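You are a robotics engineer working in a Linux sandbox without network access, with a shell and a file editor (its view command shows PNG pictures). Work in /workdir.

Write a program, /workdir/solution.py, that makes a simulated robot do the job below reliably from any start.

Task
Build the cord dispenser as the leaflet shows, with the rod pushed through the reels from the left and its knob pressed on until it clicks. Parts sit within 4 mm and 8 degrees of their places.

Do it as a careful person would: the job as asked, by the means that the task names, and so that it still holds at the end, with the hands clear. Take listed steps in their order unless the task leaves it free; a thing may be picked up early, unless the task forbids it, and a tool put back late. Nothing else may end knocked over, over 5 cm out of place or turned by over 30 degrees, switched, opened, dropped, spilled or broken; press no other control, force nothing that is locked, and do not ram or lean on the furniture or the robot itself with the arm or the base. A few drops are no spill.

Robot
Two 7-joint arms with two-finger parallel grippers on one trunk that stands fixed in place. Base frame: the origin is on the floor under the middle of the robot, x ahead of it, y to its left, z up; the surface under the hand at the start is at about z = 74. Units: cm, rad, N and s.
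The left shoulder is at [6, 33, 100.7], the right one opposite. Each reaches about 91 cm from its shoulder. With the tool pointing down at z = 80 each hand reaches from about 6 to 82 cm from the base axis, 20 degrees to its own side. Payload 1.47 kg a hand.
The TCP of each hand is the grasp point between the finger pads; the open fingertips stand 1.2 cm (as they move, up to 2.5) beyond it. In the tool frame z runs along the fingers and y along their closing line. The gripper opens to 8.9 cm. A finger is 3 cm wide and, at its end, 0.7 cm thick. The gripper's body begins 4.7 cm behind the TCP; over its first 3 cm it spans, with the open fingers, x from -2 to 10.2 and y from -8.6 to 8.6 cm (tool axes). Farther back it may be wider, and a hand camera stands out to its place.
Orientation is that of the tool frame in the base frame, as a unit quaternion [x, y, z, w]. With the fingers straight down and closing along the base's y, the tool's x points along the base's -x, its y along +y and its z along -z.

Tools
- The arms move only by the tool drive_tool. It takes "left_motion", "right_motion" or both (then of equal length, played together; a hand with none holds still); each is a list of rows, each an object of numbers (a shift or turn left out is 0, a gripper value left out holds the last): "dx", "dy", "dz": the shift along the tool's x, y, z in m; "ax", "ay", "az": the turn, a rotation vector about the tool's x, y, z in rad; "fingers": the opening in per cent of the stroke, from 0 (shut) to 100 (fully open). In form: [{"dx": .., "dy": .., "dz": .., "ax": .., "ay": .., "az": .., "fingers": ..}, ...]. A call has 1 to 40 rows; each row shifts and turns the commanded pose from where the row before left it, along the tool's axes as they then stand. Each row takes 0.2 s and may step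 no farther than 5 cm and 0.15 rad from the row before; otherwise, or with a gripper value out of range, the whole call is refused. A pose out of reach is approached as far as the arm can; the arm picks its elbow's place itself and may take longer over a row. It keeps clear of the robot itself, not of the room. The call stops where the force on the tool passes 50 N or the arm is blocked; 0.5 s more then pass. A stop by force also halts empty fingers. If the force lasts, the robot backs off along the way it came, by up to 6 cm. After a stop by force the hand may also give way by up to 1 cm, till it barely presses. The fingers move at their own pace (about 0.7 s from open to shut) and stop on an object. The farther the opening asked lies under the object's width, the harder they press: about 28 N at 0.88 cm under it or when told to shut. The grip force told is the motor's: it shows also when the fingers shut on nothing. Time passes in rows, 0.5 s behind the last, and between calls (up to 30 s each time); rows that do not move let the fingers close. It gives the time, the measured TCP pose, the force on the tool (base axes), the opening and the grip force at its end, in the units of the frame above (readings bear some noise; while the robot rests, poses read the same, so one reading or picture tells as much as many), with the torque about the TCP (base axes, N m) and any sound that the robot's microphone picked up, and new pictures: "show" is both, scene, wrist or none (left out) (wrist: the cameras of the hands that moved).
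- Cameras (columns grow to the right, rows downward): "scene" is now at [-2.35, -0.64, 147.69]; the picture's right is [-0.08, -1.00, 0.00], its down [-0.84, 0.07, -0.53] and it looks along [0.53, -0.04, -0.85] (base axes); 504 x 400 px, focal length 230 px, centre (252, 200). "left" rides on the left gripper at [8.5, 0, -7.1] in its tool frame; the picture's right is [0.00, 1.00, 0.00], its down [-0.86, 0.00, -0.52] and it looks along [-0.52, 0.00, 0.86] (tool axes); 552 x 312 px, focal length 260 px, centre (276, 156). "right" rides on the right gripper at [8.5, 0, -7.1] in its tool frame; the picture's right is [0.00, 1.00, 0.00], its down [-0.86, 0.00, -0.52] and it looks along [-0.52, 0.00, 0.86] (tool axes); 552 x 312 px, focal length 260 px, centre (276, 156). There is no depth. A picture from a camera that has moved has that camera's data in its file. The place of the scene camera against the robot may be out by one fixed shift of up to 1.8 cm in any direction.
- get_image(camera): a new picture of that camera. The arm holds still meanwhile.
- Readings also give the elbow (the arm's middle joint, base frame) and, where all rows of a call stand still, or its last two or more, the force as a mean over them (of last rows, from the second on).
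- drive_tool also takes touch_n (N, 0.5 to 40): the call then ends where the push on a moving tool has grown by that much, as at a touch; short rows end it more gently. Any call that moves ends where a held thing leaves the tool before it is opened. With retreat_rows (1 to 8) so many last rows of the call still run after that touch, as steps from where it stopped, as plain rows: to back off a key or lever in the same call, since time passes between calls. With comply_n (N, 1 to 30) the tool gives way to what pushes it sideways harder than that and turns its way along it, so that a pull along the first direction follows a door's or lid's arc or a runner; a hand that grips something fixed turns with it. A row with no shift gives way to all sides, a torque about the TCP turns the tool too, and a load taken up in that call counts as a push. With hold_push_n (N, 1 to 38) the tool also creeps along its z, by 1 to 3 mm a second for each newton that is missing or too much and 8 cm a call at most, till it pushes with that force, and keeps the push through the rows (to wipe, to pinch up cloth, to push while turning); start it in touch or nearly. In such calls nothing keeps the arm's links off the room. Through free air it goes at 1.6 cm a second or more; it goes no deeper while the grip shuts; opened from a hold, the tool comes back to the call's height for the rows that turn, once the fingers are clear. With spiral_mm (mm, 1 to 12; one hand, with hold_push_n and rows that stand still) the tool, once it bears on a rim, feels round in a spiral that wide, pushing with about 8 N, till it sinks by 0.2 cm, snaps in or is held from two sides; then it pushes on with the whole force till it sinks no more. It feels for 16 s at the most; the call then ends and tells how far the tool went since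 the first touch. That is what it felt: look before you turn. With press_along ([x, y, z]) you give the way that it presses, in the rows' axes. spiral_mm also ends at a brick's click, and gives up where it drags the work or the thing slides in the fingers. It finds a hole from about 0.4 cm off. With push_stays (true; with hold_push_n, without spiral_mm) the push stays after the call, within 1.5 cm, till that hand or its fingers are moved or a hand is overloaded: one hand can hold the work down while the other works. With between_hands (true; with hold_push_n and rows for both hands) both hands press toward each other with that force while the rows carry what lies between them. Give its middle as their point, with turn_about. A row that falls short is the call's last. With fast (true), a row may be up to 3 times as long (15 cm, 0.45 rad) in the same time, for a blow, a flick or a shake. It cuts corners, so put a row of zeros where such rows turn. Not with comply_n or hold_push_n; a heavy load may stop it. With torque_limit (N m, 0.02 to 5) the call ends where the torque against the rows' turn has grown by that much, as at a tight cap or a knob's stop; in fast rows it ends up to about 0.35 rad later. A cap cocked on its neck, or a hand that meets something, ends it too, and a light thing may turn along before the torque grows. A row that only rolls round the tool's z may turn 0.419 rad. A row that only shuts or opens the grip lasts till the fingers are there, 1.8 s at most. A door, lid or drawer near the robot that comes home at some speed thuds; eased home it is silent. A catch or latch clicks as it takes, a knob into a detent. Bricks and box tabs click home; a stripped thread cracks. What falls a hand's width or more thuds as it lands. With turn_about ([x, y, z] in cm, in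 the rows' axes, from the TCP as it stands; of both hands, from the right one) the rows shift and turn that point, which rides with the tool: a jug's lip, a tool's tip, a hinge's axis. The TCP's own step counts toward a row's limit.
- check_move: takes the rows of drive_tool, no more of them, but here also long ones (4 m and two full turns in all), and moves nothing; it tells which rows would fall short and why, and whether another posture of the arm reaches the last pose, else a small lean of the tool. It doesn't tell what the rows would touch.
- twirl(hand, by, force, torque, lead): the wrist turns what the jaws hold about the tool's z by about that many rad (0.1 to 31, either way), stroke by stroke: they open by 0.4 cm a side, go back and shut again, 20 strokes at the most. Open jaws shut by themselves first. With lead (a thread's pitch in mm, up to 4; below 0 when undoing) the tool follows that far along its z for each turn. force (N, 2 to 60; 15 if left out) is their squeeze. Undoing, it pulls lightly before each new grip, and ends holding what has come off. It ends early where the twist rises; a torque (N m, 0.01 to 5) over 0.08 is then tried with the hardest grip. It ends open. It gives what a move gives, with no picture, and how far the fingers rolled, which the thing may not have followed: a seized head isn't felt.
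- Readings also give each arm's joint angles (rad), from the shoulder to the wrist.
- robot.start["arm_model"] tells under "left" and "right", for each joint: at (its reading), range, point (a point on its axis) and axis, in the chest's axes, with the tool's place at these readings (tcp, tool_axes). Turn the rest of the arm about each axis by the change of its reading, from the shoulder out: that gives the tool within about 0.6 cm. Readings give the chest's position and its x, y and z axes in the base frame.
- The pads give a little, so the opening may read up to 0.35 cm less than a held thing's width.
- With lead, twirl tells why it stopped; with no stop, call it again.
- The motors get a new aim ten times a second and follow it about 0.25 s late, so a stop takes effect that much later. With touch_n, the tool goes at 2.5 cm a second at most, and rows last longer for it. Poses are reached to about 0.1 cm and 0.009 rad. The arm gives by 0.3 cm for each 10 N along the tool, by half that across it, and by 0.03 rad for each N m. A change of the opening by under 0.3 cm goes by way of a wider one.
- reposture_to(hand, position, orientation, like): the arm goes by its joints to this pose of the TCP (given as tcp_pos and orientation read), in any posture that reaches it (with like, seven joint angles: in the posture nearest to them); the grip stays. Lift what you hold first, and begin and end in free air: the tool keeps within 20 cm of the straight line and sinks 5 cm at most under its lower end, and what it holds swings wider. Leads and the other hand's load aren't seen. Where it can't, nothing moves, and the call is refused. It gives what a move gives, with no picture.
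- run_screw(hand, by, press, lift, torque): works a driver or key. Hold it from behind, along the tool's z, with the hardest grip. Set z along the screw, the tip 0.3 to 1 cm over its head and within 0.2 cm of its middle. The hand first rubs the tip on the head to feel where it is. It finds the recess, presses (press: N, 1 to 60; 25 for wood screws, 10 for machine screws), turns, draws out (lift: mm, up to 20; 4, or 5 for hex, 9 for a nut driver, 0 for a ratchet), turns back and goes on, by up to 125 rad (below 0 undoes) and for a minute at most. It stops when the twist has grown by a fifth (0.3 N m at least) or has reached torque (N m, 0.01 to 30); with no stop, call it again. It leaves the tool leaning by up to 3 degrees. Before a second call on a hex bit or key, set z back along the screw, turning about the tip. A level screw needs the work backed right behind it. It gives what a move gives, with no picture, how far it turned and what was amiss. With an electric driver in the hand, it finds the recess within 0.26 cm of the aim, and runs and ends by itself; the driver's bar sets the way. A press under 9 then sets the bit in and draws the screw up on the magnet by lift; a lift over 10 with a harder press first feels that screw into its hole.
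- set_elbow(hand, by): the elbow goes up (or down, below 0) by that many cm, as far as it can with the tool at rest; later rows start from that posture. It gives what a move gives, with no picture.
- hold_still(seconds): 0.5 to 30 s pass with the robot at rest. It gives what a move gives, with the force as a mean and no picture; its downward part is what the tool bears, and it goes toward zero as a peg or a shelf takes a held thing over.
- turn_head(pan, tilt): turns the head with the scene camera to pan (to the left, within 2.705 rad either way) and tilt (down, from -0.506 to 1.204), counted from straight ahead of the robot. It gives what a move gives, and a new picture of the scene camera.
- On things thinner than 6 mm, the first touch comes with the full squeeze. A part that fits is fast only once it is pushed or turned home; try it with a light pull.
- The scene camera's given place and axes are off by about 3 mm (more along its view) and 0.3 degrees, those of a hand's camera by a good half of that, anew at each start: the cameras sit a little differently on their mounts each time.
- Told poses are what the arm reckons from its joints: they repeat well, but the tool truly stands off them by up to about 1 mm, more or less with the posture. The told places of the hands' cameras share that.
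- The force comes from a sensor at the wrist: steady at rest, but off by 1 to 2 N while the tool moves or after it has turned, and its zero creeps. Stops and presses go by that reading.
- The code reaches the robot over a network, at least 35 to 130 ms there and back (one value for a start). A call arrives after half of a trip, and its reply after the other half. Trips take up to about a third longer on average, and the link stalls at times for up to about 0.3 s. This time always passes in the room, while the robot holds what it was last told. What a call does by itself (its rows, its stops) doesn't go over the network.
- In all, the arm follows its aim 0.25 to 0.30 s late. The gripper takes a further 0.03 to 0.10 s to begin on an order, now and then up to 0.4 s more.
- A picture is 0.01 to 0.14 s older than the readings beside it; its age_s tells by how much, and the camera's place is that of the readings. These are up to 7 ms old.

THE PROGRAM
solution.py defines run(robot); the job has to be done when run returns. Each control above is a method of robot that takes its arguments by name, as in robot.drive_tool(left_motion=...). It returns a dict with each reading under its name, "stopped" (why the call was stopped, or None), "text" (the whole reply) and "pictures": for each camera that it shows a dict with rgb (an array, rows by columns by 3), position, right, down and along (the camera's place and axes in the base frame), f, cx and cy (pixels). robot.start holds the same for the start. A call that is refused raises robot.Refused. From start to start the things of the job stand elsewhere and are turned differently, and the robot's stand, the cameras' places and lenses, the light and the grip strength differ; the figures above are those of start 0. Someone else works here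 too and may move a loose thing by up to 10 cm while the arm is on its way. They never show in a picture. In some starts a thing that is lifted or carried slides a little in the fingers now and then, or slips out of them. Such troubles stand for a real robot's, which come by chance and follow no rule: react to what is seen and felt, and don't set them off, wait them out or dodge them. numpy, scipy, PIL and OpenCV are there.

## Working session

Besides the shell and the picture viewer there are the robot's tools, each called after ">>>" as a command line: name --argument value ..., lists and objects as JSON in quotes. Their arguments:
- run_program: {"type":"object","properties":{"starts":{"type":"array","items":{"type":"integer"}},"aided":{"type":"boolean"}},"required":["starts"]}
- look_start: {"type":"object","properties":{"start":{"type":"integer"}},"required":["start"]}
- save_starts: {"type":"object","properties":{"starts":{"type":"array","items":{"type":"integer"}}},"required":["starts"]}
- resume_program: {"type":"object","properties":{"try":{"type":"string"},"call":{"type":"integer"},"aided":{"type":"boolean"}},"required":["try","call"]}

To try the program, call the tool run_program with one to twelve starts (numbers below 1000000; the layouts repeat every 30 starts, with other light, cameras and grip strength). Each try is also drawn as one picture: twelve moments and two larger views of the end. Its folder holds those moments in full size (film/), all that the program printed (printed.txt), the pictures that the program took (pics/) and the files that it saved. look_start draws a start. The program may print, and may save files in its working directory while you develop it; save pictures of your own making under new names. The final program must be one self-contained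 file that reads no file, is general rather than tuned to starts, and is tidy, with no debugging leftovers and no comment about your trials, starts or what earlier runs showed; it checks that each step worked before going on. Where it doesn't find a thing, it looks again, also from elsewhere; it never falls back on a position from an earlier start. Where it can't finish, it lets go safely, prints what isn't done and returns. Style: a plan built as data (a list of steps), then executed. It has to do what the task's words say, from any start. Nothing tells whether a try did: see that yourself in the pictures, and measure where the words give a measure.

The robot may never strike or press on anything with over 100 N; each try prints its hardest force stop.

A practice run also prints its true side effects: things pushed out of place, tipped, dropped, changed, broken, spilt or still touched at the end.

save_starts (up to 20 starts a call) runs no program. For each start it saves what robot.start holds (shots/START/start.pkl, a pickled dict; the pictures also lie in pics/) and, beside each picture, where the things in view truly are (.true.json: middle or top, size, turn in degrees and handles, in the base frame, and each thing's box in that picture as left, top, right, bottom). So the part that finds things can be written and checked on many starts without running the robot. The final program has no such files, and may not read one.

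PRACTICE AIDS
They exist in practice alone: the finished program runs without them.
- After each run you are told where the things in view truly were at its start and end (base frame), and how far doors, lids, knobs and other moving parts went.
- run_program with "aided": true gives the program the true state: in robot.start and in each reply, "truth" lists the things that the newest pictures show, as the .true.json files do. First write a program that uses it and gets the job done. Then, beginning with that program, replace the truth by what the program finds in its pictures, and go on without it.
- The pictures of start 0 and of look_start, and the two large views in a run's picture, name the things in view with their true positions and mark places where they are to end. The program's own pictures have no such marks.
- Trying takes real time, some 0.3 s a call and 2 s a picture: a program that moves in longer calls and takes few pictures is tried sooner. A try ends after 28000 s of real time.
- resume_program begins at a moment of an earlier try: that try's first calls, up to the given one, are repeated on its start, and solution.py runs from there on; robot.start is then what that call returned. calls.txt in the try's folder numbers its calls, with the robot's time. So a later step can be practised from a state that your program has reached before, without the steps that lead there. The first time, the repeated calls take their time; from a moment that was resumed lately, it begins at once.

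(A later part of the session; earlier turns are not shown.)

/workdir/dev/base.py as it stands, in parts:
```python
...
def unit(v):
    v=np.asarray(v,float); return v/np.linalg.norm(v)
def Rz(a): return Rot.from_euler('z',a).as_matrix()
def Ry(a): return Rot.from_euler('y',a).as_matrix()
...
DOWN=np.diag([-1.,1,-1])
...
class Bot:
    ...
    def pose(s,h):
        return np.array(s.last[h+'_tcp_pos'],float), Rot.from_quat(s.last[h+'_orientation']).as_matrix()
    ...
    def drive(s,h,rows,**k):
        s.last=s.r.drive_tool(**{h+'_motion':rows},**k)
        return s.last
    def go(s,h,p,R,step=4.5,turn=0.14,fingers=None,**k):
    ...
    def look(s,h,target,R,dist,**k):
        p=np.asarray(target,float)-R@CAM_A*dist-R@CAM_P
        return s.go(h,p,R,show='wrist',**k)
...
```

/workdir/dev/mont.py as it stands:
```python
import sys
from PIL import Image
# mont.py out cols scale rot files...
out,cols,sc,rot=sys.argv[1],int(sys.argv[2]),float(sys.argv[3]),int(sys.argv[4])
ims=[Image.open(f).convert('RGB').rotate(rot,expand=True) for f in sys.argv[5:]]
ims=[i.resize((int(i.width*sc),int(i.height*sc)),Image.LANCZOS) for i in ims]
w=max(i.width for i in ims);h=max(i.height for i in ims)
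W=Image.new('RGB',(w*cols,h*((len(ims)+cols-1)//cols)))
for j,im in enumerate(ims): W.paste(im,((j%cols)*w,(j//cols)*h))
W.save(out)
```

View /tmp/a.png

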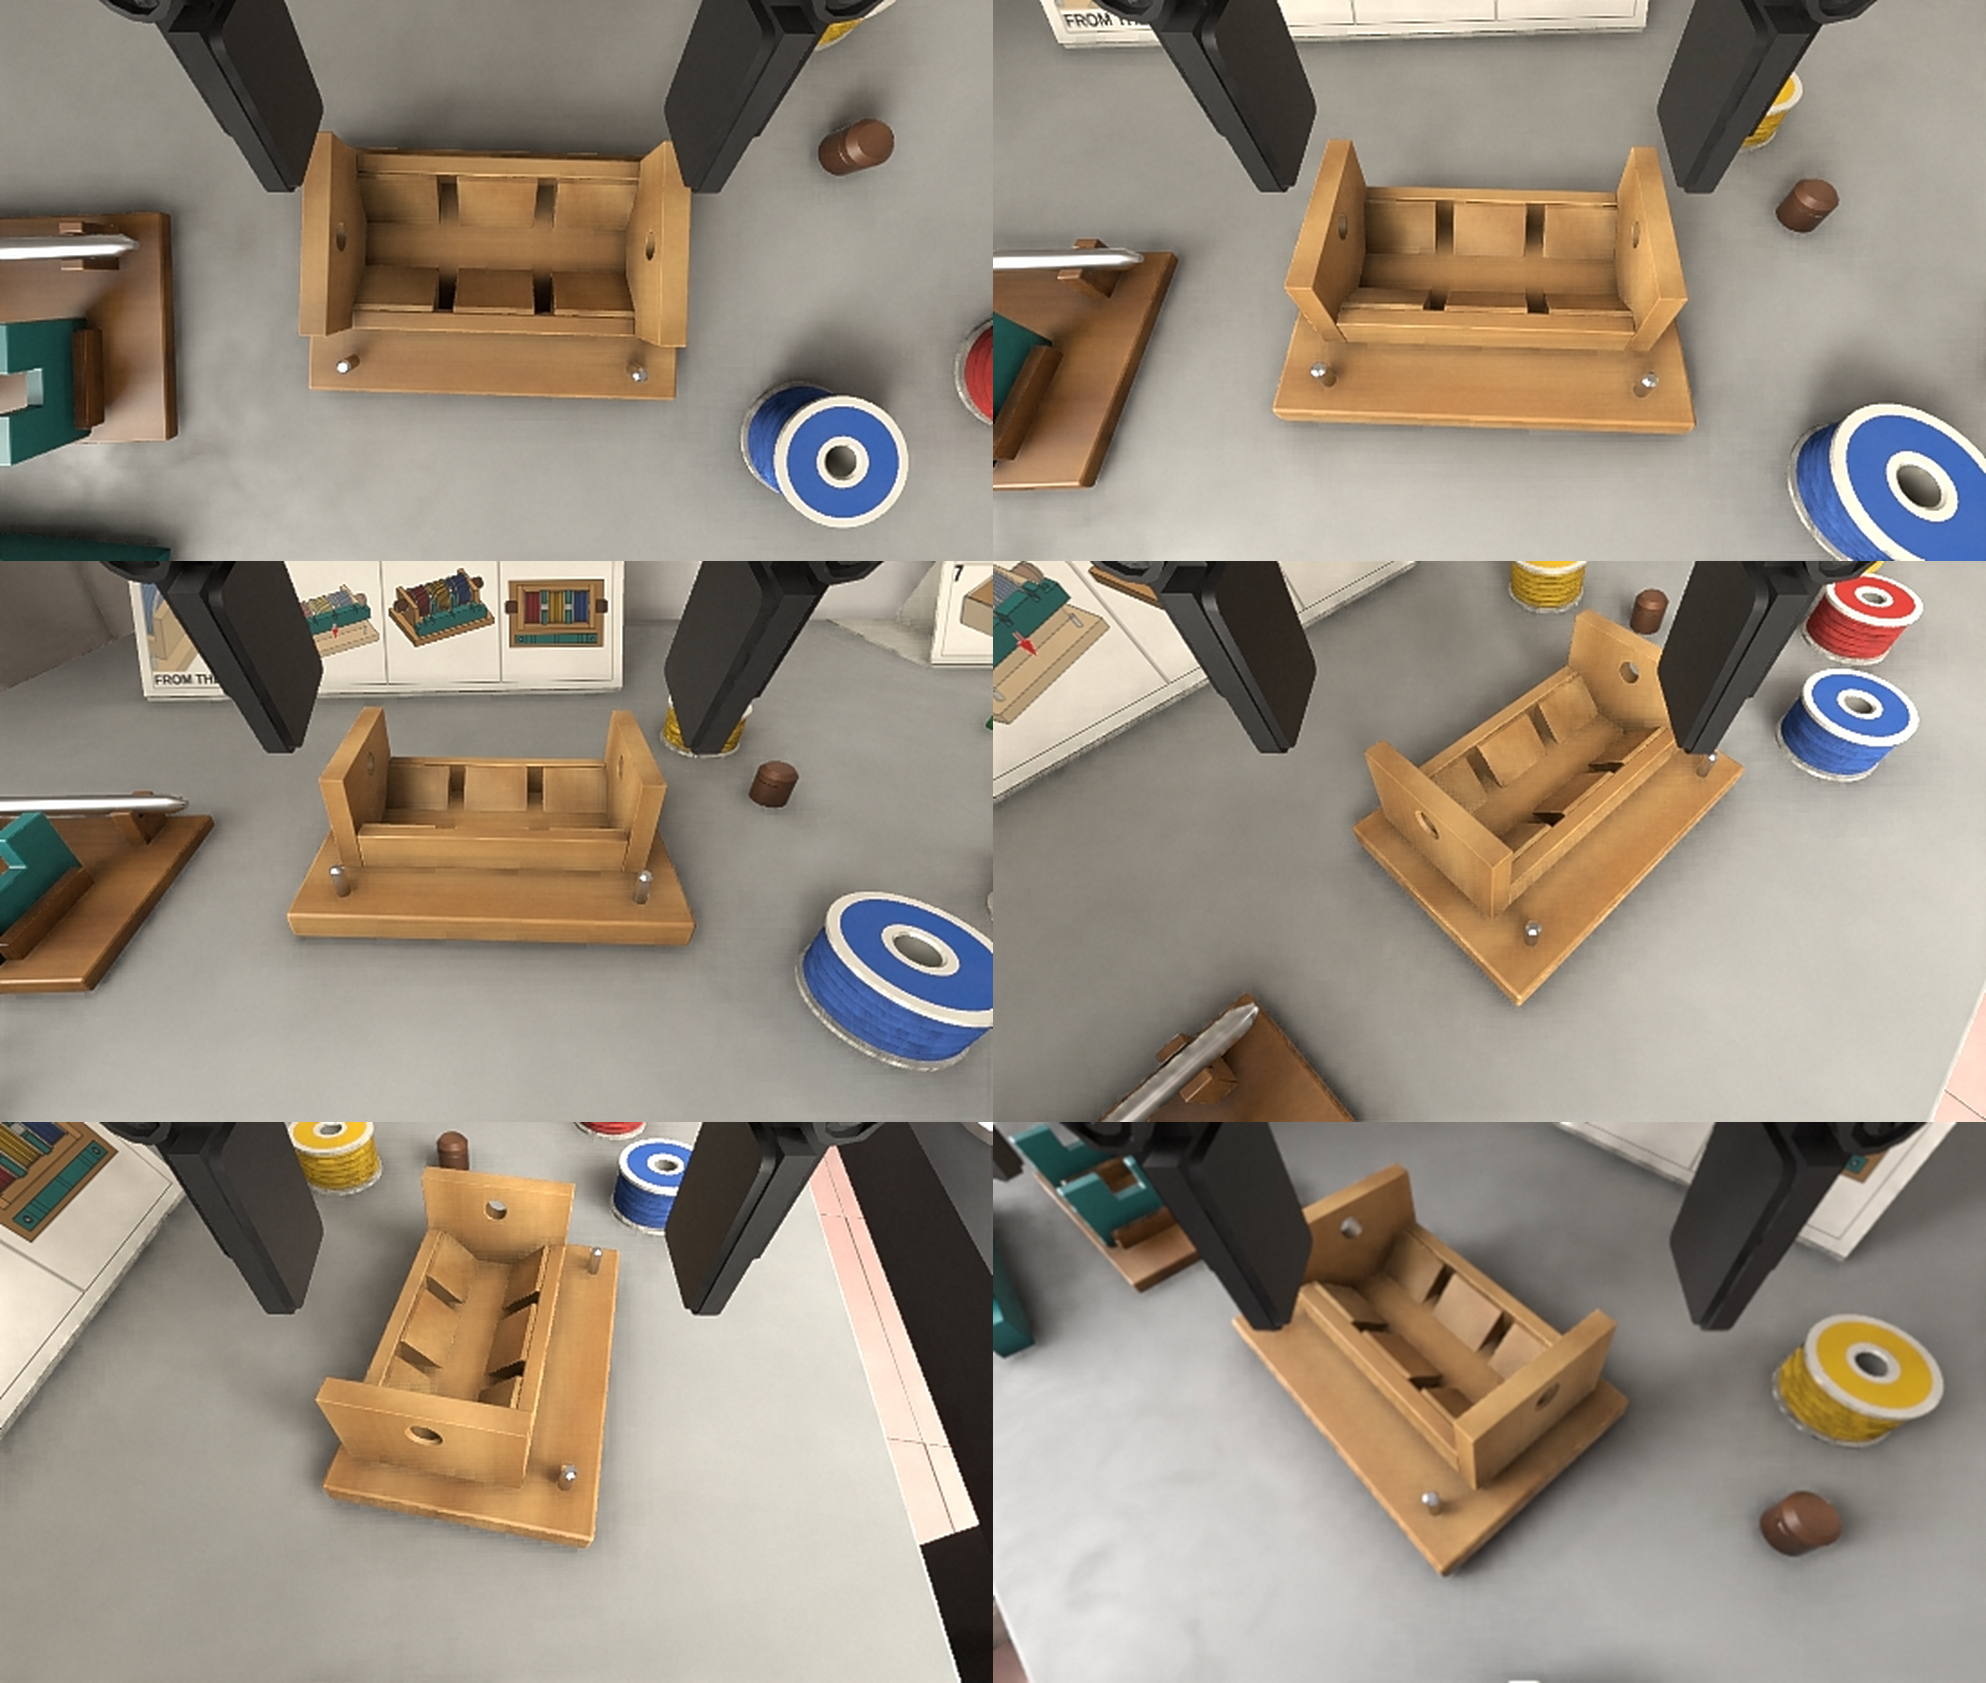

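View /tmp/b.png

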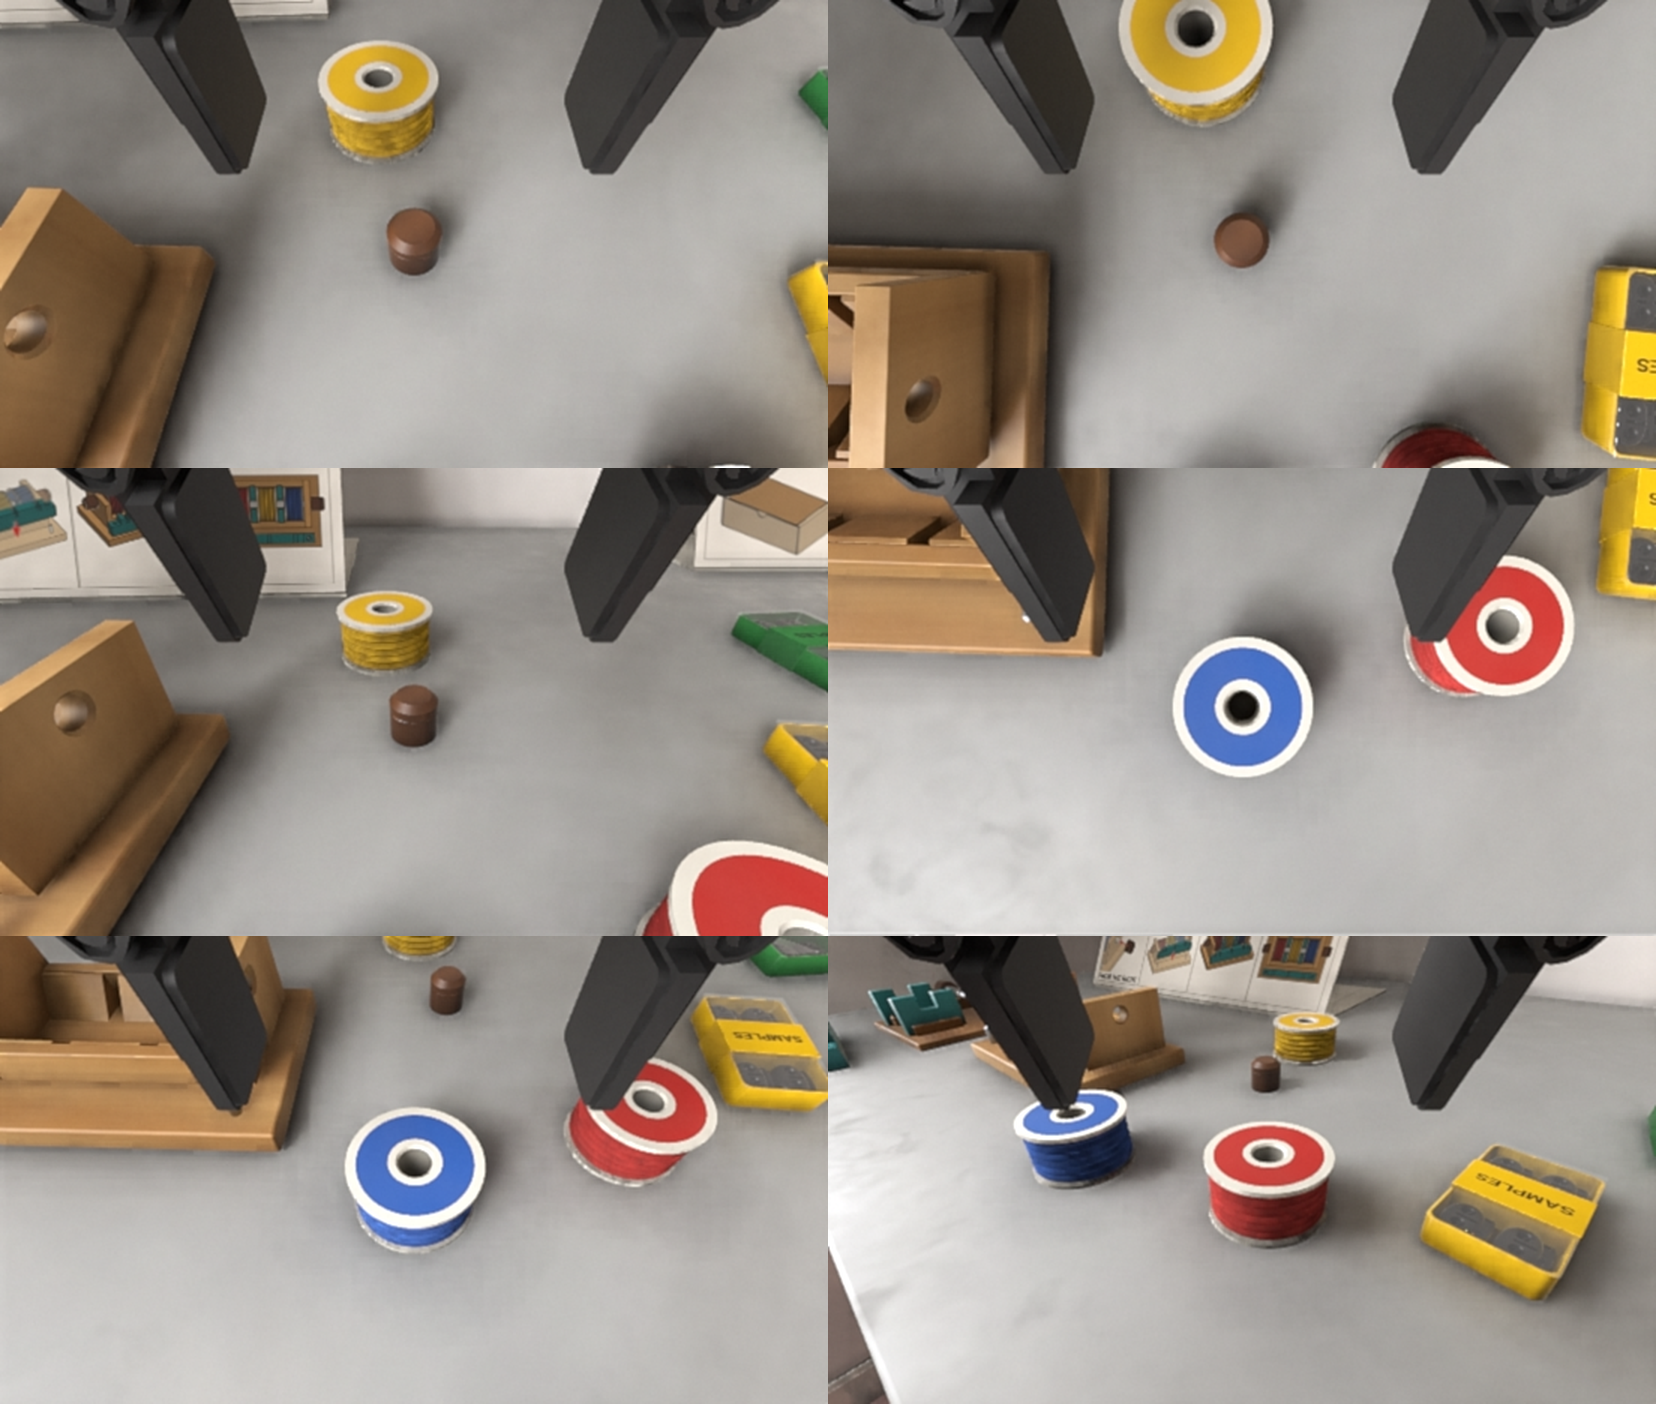

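```bash
cd /workdir; cat >> dev/base.py <<'E'

def rodr(a,t):
    K=np.array([[0,-a[2],a[1]],[a[2],0,-a[0]],[-a[1],a[0],0]])
    return np.eye(3)+np.sin(t)*K+(1-np.cos(t))*K@K
class Kin:
    def __init__(s,start,h):
        m=start['arm_model'][h]; C=np.array(start['chest axes']).T; c=np.array(start['chest position'])
        s.q0=np.array(m['at']); s.lim=np.array(m['range']); s.P=np.array(m['point'])@C.T+c
        s.A=np.array([unit(a) for a in m['axis']])@C.T
        s.tcp=C@m['tcp']+c; s.R=Rot.from_matrix(C@np.array(m['tool_axes']).T).as_matrix(); s.side=1 if h=='left' else -1
    def fk(s,q):
        R=np.eye(3); t=np.zeros(3); P=[];A=[]
        for p,a,d in zip(s.P,s.A,q-s.q0):
            P.append(R@p+t); A.append(R@a)
            Q=rodr(a,d); t=t+R@(p-Q@p); R=R@Q
        return R@s.tcp+t,R@s.R,np.array(P),np.array(A)
    def ik(s,p,R,q,pull=0.3,it=60):
        q=np.array(q,float)
        for i in range(it):
            x,X,P,A=s.fk(q)
            e=np.r_[(p-x)/30,Rot.from_matrix(R@X.T).as_rotvec()]
            J=np.vstack([np.cross(A,x-P).T/30,A.T])
            Ji=J.T@np.linalg.inv(J@J.T+1e-3*np.eye(6))
            g=np.zeros(7); g[2]=-q[2]*pull*(i<it-10)
            d=Ji@e+(np.eye(7)-Ji@J)@g
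            q=np.clip(q+d*min(1,0.4/max(1e-9,abs(d).max())),s.lim[:,0]+.05,s.lim[:,1]-.05)
        return q,np.linalg.norm(e)
E
cat > /tmp/k.py <<'E'
import sys; sys.path.insert(0,'/workdir/dev')
from base import *
np.set_printoptions(precision=2,suppress=True,linewidth=160)
s=pickle.load(open('shots/3/start.pkl','rb'))
L=Kin(s,'left');Rr=Kin(s,'right')
print(L.fk(np.array([0.75, 0.545, -0.464, 1.323, 0.045, 0.81, -2.754]))[0],'73.6 6.97 105.02')
print(L.fk(np.array([-0.305, 0.257, 1.021, 2.161, -0.288, 0.86, -3.049]))[0],'42.97 3.15 87.15')
print(Rr.fk(np.array([2.358, -1.388, -1.349, 2.185, -1.288, 1.648, -2.506]))[0],'42.94 -9.49 87.06')
print(L.fk(np.array([-0.56, 1.332, 1.723, 2.037, -1.292, 1.588, -3.049]))[2])
print(L.fk(np.array([-0.478, 1.869, 2.014, 2.105, -1.625, 2.06, -3.049]))[2])
print(L.fk(np.zeros(7)))
print(Rr.fk(np.zeros(7)))
E
python3 /tmp/k.py
```

```text
[ 73.57   7.   104.98] 73.6 6.97 105.02
[42.94  3.12 87.13] 42.97 3.15 87.15
[42.87 -9.48 87.01] 42.94 -9.49 87.06
[[  5.99  33.   100.69]
 [  5.99  33.   100.69]
 [ 30.09  48.14 107.63]
 [ 32.69  43.64 108.4 ]
 [ 42.6   10.09 111.41]
 [ 42.6   10.09 111.41]
 [ 43.16   2.43 101.78]]
[[  5.99  33.   100.69]
 [  5.99  33.   100.69]
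 [ 30.85  45.9   92.09]
 [ 33.62  41.99  94.24]
 [ 42.12  12.39 111.1 ]
 [ 42.12  12.39 111.1 ]
 [ 42.35   4.44 101.7 ]]
(array([ -4.12,  32.99, 188.91]), array([[-1.,  0.,  0.],
       [-0., -1.,  0.],
       [ 0.,  0.,  1.]]), array([[  5.99,  33.  , 100.69],
       [  5.99,  33.  , 100.69],
       [  5.98,  33.  , 129.99],
       [ 11.23,  33.01, 129.99],
       [  3.48,  33.01, 164.24],
       [  3.48,  33.01, 164.24],
       [ -4.12,  32.99, 173.93]]), array([[ 0.,  0., -1.],
       [-0.,  1.,  0.],
       [ 0., -0., -1.],
       [-0.,  1., -0.],
       [-0., -0., -1.],
       [-0.,  1., -0.],
       [-0., -0., -1.]]))
(array([ -4.1 , -33.01, 188.93]), array([[-1.,  0., -0.],
       [-0., -1., -0.],
       [-0., -0.,  1.]]), array([[  6.01, -33.  , 100.69],
       [  6.01, -33.  , 100.69],
       [  6.01, -33.  , 129.99],
       [ 11.26, -32.99, 129.99],
       [  3.5 , -33.  , 164.25],
       [  3.5 , -33.  , 164.25],
       [ -4.09, -33.  , 173.95]]), array([[ 0.,  0.,  1.],
       [-0.,  1.,  0.],
       [-0.,  0.,  1.],
       [-0.,  1.,  0.],
       [-0., -0.,  1.],
       [-0.,  1.,  0.],
       [-0., -0.,  1.]]))
```

```bash
cd /workdir; cat >> dev/base.py <<'E'
def seed(k,p,yaw):
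    az=np.arctan2(p[1]-33*k.side,p[0]-6)
    return np.array([-k.side*az,0,0,2.2,0,1.0,0])
def posture(k,p,R):
    q=seed(k,p,0); x,X,_,_=k.fk(q)
    best=None
    for q7 in (-2,0,2):
        q[6]=q7
        a,e=k.ik(p,R,q)
        c=e*100+np.abs(a[[2,4]]).sum()+0.2*abs(a[6])
        if best is None or c<best[0]: best=(c,a,e)
    return best[1],best[2]
def repost(b,h,p,R):
    k=Kin(b.r.start,h); p=np.asarray(p,float)
    q,e=posture(k,p,R)
    b.last=b.r.reposture_to(hand=h,position=[float(x) for x in p],orientation=[float(x) for x in Rot.from_matrix(R).as_quat()],like=[float(x) for x in q])
    print(h,'reposture',q.round(2),round(e,4),b.last[h+'_joint angles'],b.last['stopped'],b.last['time_s'])
E
cat dev/base.py > solution.py; cat >> solution.py <<'E'
def run(robot):
    b=Bot(robot)
    b.go('right',[35,-40,105],DOWN)
    T=Ry(0.541)@DOWN
    P=np.array([41.4,20.1,76.5]); C=np.array([30.6,20.3,76]); B=np.array([44.2,-3.2,77.1])
    b.look('left',P,T,21)
    b.look('left',P+[3,0,0],DOWN,19)
    b.look('left',C,T,17)
    repost(b,'left',[42,20,95],Rz(1.57)@DOWN)
    print(b.last['text'])
    b.look('left',P,Rz(1.57)@DOWN,20)
    b.look('left',P,Rz(2.3)@DOWN,20)
    b.look('left',P,Rz(3.14)@DOWN,19)
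    b.look('left',P+[3,0,0],Rz(3.14)@Ry(-0.4)@DOWN,20)
    b.look('left',C,Rz(3.14)@DOWN,19)
    b.look('left',C,Rz(3.9)@DOWN,19)
    b.look('left',P,Rz(4.0)@DOWN,20)
    b.look('left',P,Rz(4.71)@DOWN,20)
    b.look('left',P+[-2,0,0],Rz(4.71)@Ry(-0.4)@DOWN,22)
    b.look('left',B+[0,4,0],Rz(4.71)@DOWN,20)
    b.look('left',B+[0,6,0],Rz(4.71)@Ry(-0.4)@DOWN,20)
    b.look('left',B,Rz(3.9)@DOWN,20)
    b.look('left',B,Rz(3.14)@DOWN,20)
    b.look('left',B,Rz(3.14)@T,20)
    b.look('left',B,Rz(2.3)@DOWN,20)
    b.look('left',B,Rz(1.57)@DOWN,20)
    p,R=b.pose('left')
    for f in (80,60,40,20,10,0):
        b.drive('left',[dict(fingers=f)],show='wrist'); print(f,b.last['left_opening'],b.last['left_grasp_force'],b.last['time_s'])
    for f in (0,20,40,60,80,100):
        b.go('left',[28,-2,79],Rz(1.57)@DOWN,fingers=f)
        r=b.go('left',[28,-2,74],Rz(1.57)@DOWN,step=0.3,touch_n=3)
        print('tip',f,r['left_opening'],r['left_tcp_pos'],r['left_force'])
        b.go('left',[28,-2,79],Rz(1.57)@DOWN)
E
sed -i 's/^    for f in (0,20,40,60,80,100):/    b.go("left",[28,-2,90],Rz(1.57)@DOWN)\n&/' solution.py
```

```text
(no output)
```

>>> run_program --starts '[3]' --aided true

```text
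start 3: the program ran to its end; ended at 74 s after 46 calls; force stops 0; side effects: none; picture: runs/006_start3/film.png
truly, at the start (base frame, cm): dispenser base middle [44.2, -3.2, 77.1], turned -92.0 degrees; divider middle [39.1, 23.6, 76.6], turned -88.0 degrees; divider middle [39.3, 16.6, 76.6], turned -88.0 degrees; red cord reel middle [39.4, -28.5, 75.5], turned 61.0 degrees; yellow cord reel middle [57.9, -18.4, 75.5], turned 24.0 degrees; blue cord reel middle [36.1, -18.0, 75.5], turned 56.0 degrees; reel rod middle [45.1, 21.4, 76.7], turned 2.0 degrees; cord comb middle [30.6, 20.3, 75.5], turned -95.0 degrees; rod knob middle [50.1, -20.1, 75.1], turned -11.0 degrees; parts rest middle [41.4, 20.1, 75.4], turned -88.0 degrees; yellow sample case middle [45.0, -37.5, 74.8], turned -6.0 degrees; leaflet middle [75.9, 6.9, 87.3], turned -87.0 degrees; green sample case middle [57.0, -44.5, 74.8], turned 5.0 degrees; brown mailer left inner wall middle [43.7, -48.6, 74.1], turned to 0.0 degrees (shut 90.0, open 0.0); brown mailer left wall top middle [43.7, -52.0, 74.1], turned to 0.0 degrees (shut 90.0, open 0.0)
truly, at the end (base frame, cm): dispenser base middle [44.2, -3.2, 77.1], turned -92.0 degrees; divider middle [39.1, 23.6, 76.6], turned -88.0 degrees; divider middle [39.3, 16.6, 76.6], turned -88.0 degrees; red cord reel middle [39.4, -28.5, 75.5], turned 61.0 degrees; yellow cord reel middle [57.9, -18.4, 75.5], turned 24.0 degrees; blue cord reel middle [36.1, -18.0, 75.5], turned 56.0 degrees; reel rod middle [45.1, 21.4, 76.7], turned 2.0 degrees; cord comb middle [30.6, 20.3, 75.5], turned -95.0 degrees; rod knob middle [50.1, -20.1, 75.1], turned -11.0 degrees; parts rest middle [41.4, 20.1, 75.4], turned -88.0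 degrees; yellow sample case middle [45.0, -37.5, 74.8], turned -6.0 degrees; brown mailer left inner wall middle [43.7, -48.6, 74.1], turned to 0.0 degrees (shut 90.0, open 0.0); brown mailer left wall top middle [43.7, -52.0, 74.1], turned to 0.0 degrees (shut 90.0, open 0.0); brown mailer left front ear middle [35.3, -56.6, 74.1], turned to -0.0 degrees (shut 90.0, open 0.0); brown mailer left outer wall middle [43.7, -55.5, 74.1], turned to -0.0 degrees (shut 90.0, open 0.0); green sample case middle [57.0, -44.5, 74.8], turned 5.0 degrees
truly, parts that move: brown mailer left inner wall turns from 90 (shut) to 0 (open) degrees: 0 at the start, 0 to 0 on the way, 0 at the end; brown mailer left wall top turns from 90 (shut) to 0 (open) degrees: 0 at the start, 0 to 0 on the way, 0 at the end; brown mailer left front ear turns from 90 (shut) to 0 (open) degrees: -0 at the start, -0 to -0 on the way, -0 at the end; brown mailer left outer wall turns from 90 (shut) to 0 (open) degrees: -0 at the start, -0 to -0 on the way, -0 at the end
one F [-0.2, -0.1, 0.0] open 3.59 [0.058, 0.244, 0.925, 2.442, -0.361, 0.579, -0.297] t 54.4
left go [28. -2. 74.] err [ 0.05 -0.07  2.43] 0.12 stopped in row 11 (left hand): the force on the tool changed by as much as was asked; the commanded pose now lies on the row's line, as far along as the tool got F [0.2, 0.2, 0.1] open 3.59 [0.143, 0.333, 0.82, 2.433, -0.492, 0.532, -0.204] t 57.3
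tip 40 3.59 [28.05, -2.07, 76.43] [0.2, 0.2, 0.1]
left go [28. -2. 79.] err [-0.06  0.05 -0.01] 0.05 None F [0.4, -0.2, 0.1] open 3.59 [0.059, 0.243, 0.925, 2.443, -0.36, 0.579, -0.298] t 58.2
left go [28. -2. 79.] err [ 0.04  0.03 -0.04] 0.05 None F [0.2, -0.1, 0.0] open 5.29 [0.059, 0.246, 0.922, 2.442, -0.361, 0.581, -0.298] t 59.6
left go [28. -2. 74.] err [ 0.09 -0.05  2.24] 0.17 stopped in row 11 (left hand): the force on the tool changed by as much as was asked; the commanded pose now lies on the row's line, as far along as the tool got F [-0.1, 0.1, 0.9] open 5.29 [0.152, 0.339, 0.81, 2.433, -0.501, 0.527, -0.197] t 62.5
tip 60 5.29 [28.09, -2.05, 76.24] [-0.1, 0.1, 0.9]
left go [28. -2. 79.] err [-0.01  0.06  0.02] 0.32 None F [0.0, 0.1, -0.3] open 5.29 [0.061, 0.241, 0.923, 2.443, -0.356, 0.581, -0.305] t 63.5
left go [28. -2. 79.] err [ 0.   -0.05 -0.06] 0.38 None F [0.0, 0.2, -0.1] open 7.07 [0.061, 0.244, 0.92, 2.447, -0.358, 0.567, -0.3] t 64.9
left go [28. -2. 74.] err [-0.05  0.    1.83] 0.21 stopped in row 13 (left hand): the force on the tool changed by as much as was asked; the commanded pose now lies on the row's line, as far along as the tool got F [-0.4, -0.1, 1.2] open 7.07 [0.164, 0.346, 0.794, 2.438, -0.511, 0.511, -0.187] t 68.0
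tip 80 7.07 [27.95, -2.0, 75.83] [-0.4, -0.1, 1.2]
left go [28. -2. 79.] err [ 0.06  0.01 -0.03] 0.39 None F [0.2, -0.4, 0.1] open 7.07 [0.063, 0.243, 0.918, 2.445, -0.356, 0.574, -0.309] t 68.8
left go [28. -2. 79.] err [-0.01 -0.05  0.07] 0.38 None F [0.1, 0.0, 0.1] open 8.88 [0.072, 0.244, 0.915, 2.435, -0.356, 0.59, -0.297] t 69.6
left go [28. -2. 74.] err [0.01 0.   1.22] 0.17 stopped in row 15 (left hand): the force on the tool changed by as much as was asked; the commanded pose now lies on the row's line, as far along as the tool got F [-0.2, -0.3, 0.2] open 8.88 [0.185, 0.365, 0.766, 2.433, -0.541, 0.501, -0.166] t 73.2
tip 100 8.88 [28.01, -2.0, 75.22] [-0.2, -0.3, 0.2]
left go [28. -2. 79.] err [-0.08 -0.01 -0.06] 0.26 None F [-0.3, 0.1, -0.1] open 8.88 [0.075, 0.243, 0.911, 2.442, -0.363, 0.579, -0.293] t 74.2
```

```bash
cd /workdir; grep -E "^tip|^[0-9]+ |repost" runs/006_start3/printed.txt | cut -c1-200; grep "^left go" runs/006_start3/printed.txt | head -20 | cut -c1-200; cd runs/006_start3/pics; ls *left.png | tr '\n' ' '; F=($(ls *left.png)); python3 /workdir/dev/mont.py /tmp/a.png 3 1.2 180 ${F[@]:1:12}
```

```text
left reposture [ 0.35 -0.27  0.    2.37 -0.    1.04 -1.23] 0.0 [0.377, -0.272, -0.03, 2.372, -0.007, 1.04, -1.218] None 9.0
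80 7.07 0.0 37.5
60 5.29 0.0 38.5
40 3.59 0.1 39.5
20 1.81 0.0 40.5
10 0.97 0.1 41.6
0 0.0 20.2 42.6
tip 0 0.0 [28.2, -2.06, 76.42] [0.0, 0.1, 1.0]
tip 20 1.81 [28.05, -2.11, 76.52] [0.6, 0.2, 0.4]
tip 40 3.59 [28.05, -2.07, 76.43] [0.2, 0.2, 0.1]
tip 60 5.29 [28.09, -2.05, 76.24] [-0.1, 0.1, 0.9]
tip 80 7.07 [27.95, -2.0, 75.83] [-0.4, -0.1, 1.2]
tip 100 8.88 [28.01, -2.0, 75.22] [-0.2, -0.3, 0.2]
left go [45.03 20.1  87.04] err [-0.02 -0.04 -0.01] 0.32 None F [0.6, -0.2, 0.0] open 8.88 [0.656, 0.38, -0.459, 1.868, 0.258, 1.482, -3.063] t 3.3
left go [43.11 20.1  85.69] err [ 0.02 -0.03 -0.02] 0.43 None F [-0.1, 0.0, -0.4] open 8.88 [0.777, -0.089, -0.44, 2.48, -0.065, 0.745, -2.752] t 4.7
left go [34.23 20.3  82.54] err [0.02 0.04 0.  ] 0.36 None F [0.4, 0.0, 0.0] open 8.88 [0.75, 0.126, -0.445, 2.342, 0.222, 1.213, -2.981] t 6.2
left go [41.4  18.3  86.54] err [-0.05  0.07 -0.08] 0.17 None F [0.8, 0.3, -0.9] open 8.88 [0.394, -0.131, -0.002, 2.506, 0.0, 0.77, -1.18] t 10.2
left go [42.6  18.76 86.54] err [ 0.04 -0.01  0.06] 0.19 None F [0.8, 0.2, -1.0] open 8.88 [0.335, -0.101, 0.037, 2.471, 0.005, 0.771, -0.478] t 12.0
left go [42.69 20.1  85.69] err [-0.03 -0.01 -0.07] 0.36 None F [0.8, 0.0, -1.2] open 8.88 [0.271, -0.094, 0.068, 2.494, 0.007, 0.742, 0.337] t 14.0
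left go [49.97 20.09 85.05] err [ 0.07 -0.07  0.09] 0.35 None F [0.9, 0.3, -1.1] open 8.88 [0.213, 0.4, 0.031, 1.831, 0.084, 1.295, 0.204] t 15.4
left go [31.89 20.3  85.19] err [-0.11 -0.01 -0.05] 0.44 None F [1.0, 0.4, -1.2] open 8.88 [0.325, -0.454, 0.148, 2.833, 0.084, 0.761, 0.393] t 17.0
left go [31.53 21.18 85.19] err [0.1  0.09 0.  ] 0.26 None F [0.8, 0.1, -1.2] open 8.88 [0.176, -0.49, 0.278, 2.847, 0.187, 0.778, 1.051] t 18.9
left go [42.58 21.46 86.54] err [-0.05  0.02  0.02] 0.3 None F [1.1, 0.2, -1.0] open 8.88 [0.04, -0.138, 0.264, 2.505, 0.058, 0.771, 1.117] t 20.3
left go [41.4  21.9  86.54] err [ 0.07 -0.03  0.04] 0.29 None F [0.8, 0.1, -0.7] open 8.88 [-0.017, -0.183, 0.319, 2.546, 0.086, 0.768, 1.808] t 22.1
left go [39.42 27.29 86.23] err [-0.05 -0.04  0.02] 0.51 None F [0.5, 0.2, -0.6] open 8.88 [-0.026, -0.257, -0.005, 2.662, 0.546, 0.827, 1.138] t 23.4
left go [44.2   2.6  87.14] err [ 0.11 -0.03 -0.01] 0.21 None F [0.5, -0.2, -0.6] open 8.88 [0.246, 0.201, 0.442, 2.107, -0.112, 0.857, 2.323] t 25.4
left go [44.21  8.37 85.65] err [ 0.02  0.14 -0.05] 0.16 None F [0.9, 0.3, -1.0] open 8.88 [0.016, 0.042, 0.447, 2.407, 0.625, 0.607, 1.525] t 26.7
left go [45.51 -1.96 87.14] err [ 0.04 -0.03 -0.  ] 0.43 None F [1.2, 0.1, -1.1] open 8.88 [0.297, 0.332, 0.466, 1.944, -0.19, 0.909, 1.623] t 28.7
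left go [46.   -3.2  87.14] err [-0.02 -0.05  0.09] 0.43 None F [0.8, 0.1, -1.3] open 8.88 [0.222, 0.391, 0.569, 1.885, -0.251, 0.941, 0.901] t 30.6
left go [40.57 -3.19 86.64] err [-0.01 -0.04 -0.06] 0.34 None F [0.9, 0.1, -1.3] open 8.88 [0.466, 0.122, 0.449, 2.323, -0.991, 0.576, 1.723] t 32.1
left go [45.4  -4.54 87.14] err [-0.11 -0.04  0.02] 0.65 None F [1.0, -0.1, -0.8] open 8.88 [0.154, 0.426, 0.681, 1.876, -0.319, 0.944, 0.133] t 34.4
left go [44.2  -5.   87.14] err [ 0.1   0.1  -0.08] 0.42 None F [0.9, 0.2, -0.8] open 8.88 [0.073, 0.459, 0.799, 1.88, -0.396, 0.974, -0.517] t 36.2
left go [28. -2. 90.] err [ 0.    0.   -0.09] 0.28 None F [0.7, -0.2, -0.5] open 0.0 [-0.005, -0.178, 0.995, 2.351, 0.187, 0.899, -0.705] t 44.2
000_left.png 002_left.png 003_left.png 004_left.png 007_left.png 008_left.png 010_left.png 011_left.png 012_left.png 014_left.png 015_left.png 016_left.png 018_left.png 019_left.png 020_left.png 021_left.png 023_left.png 024_left.png 025_left.png 027_left.png 028_left.png 029_left.png 030_left.png 032_left.png 033_left.png 034_left.png 
```

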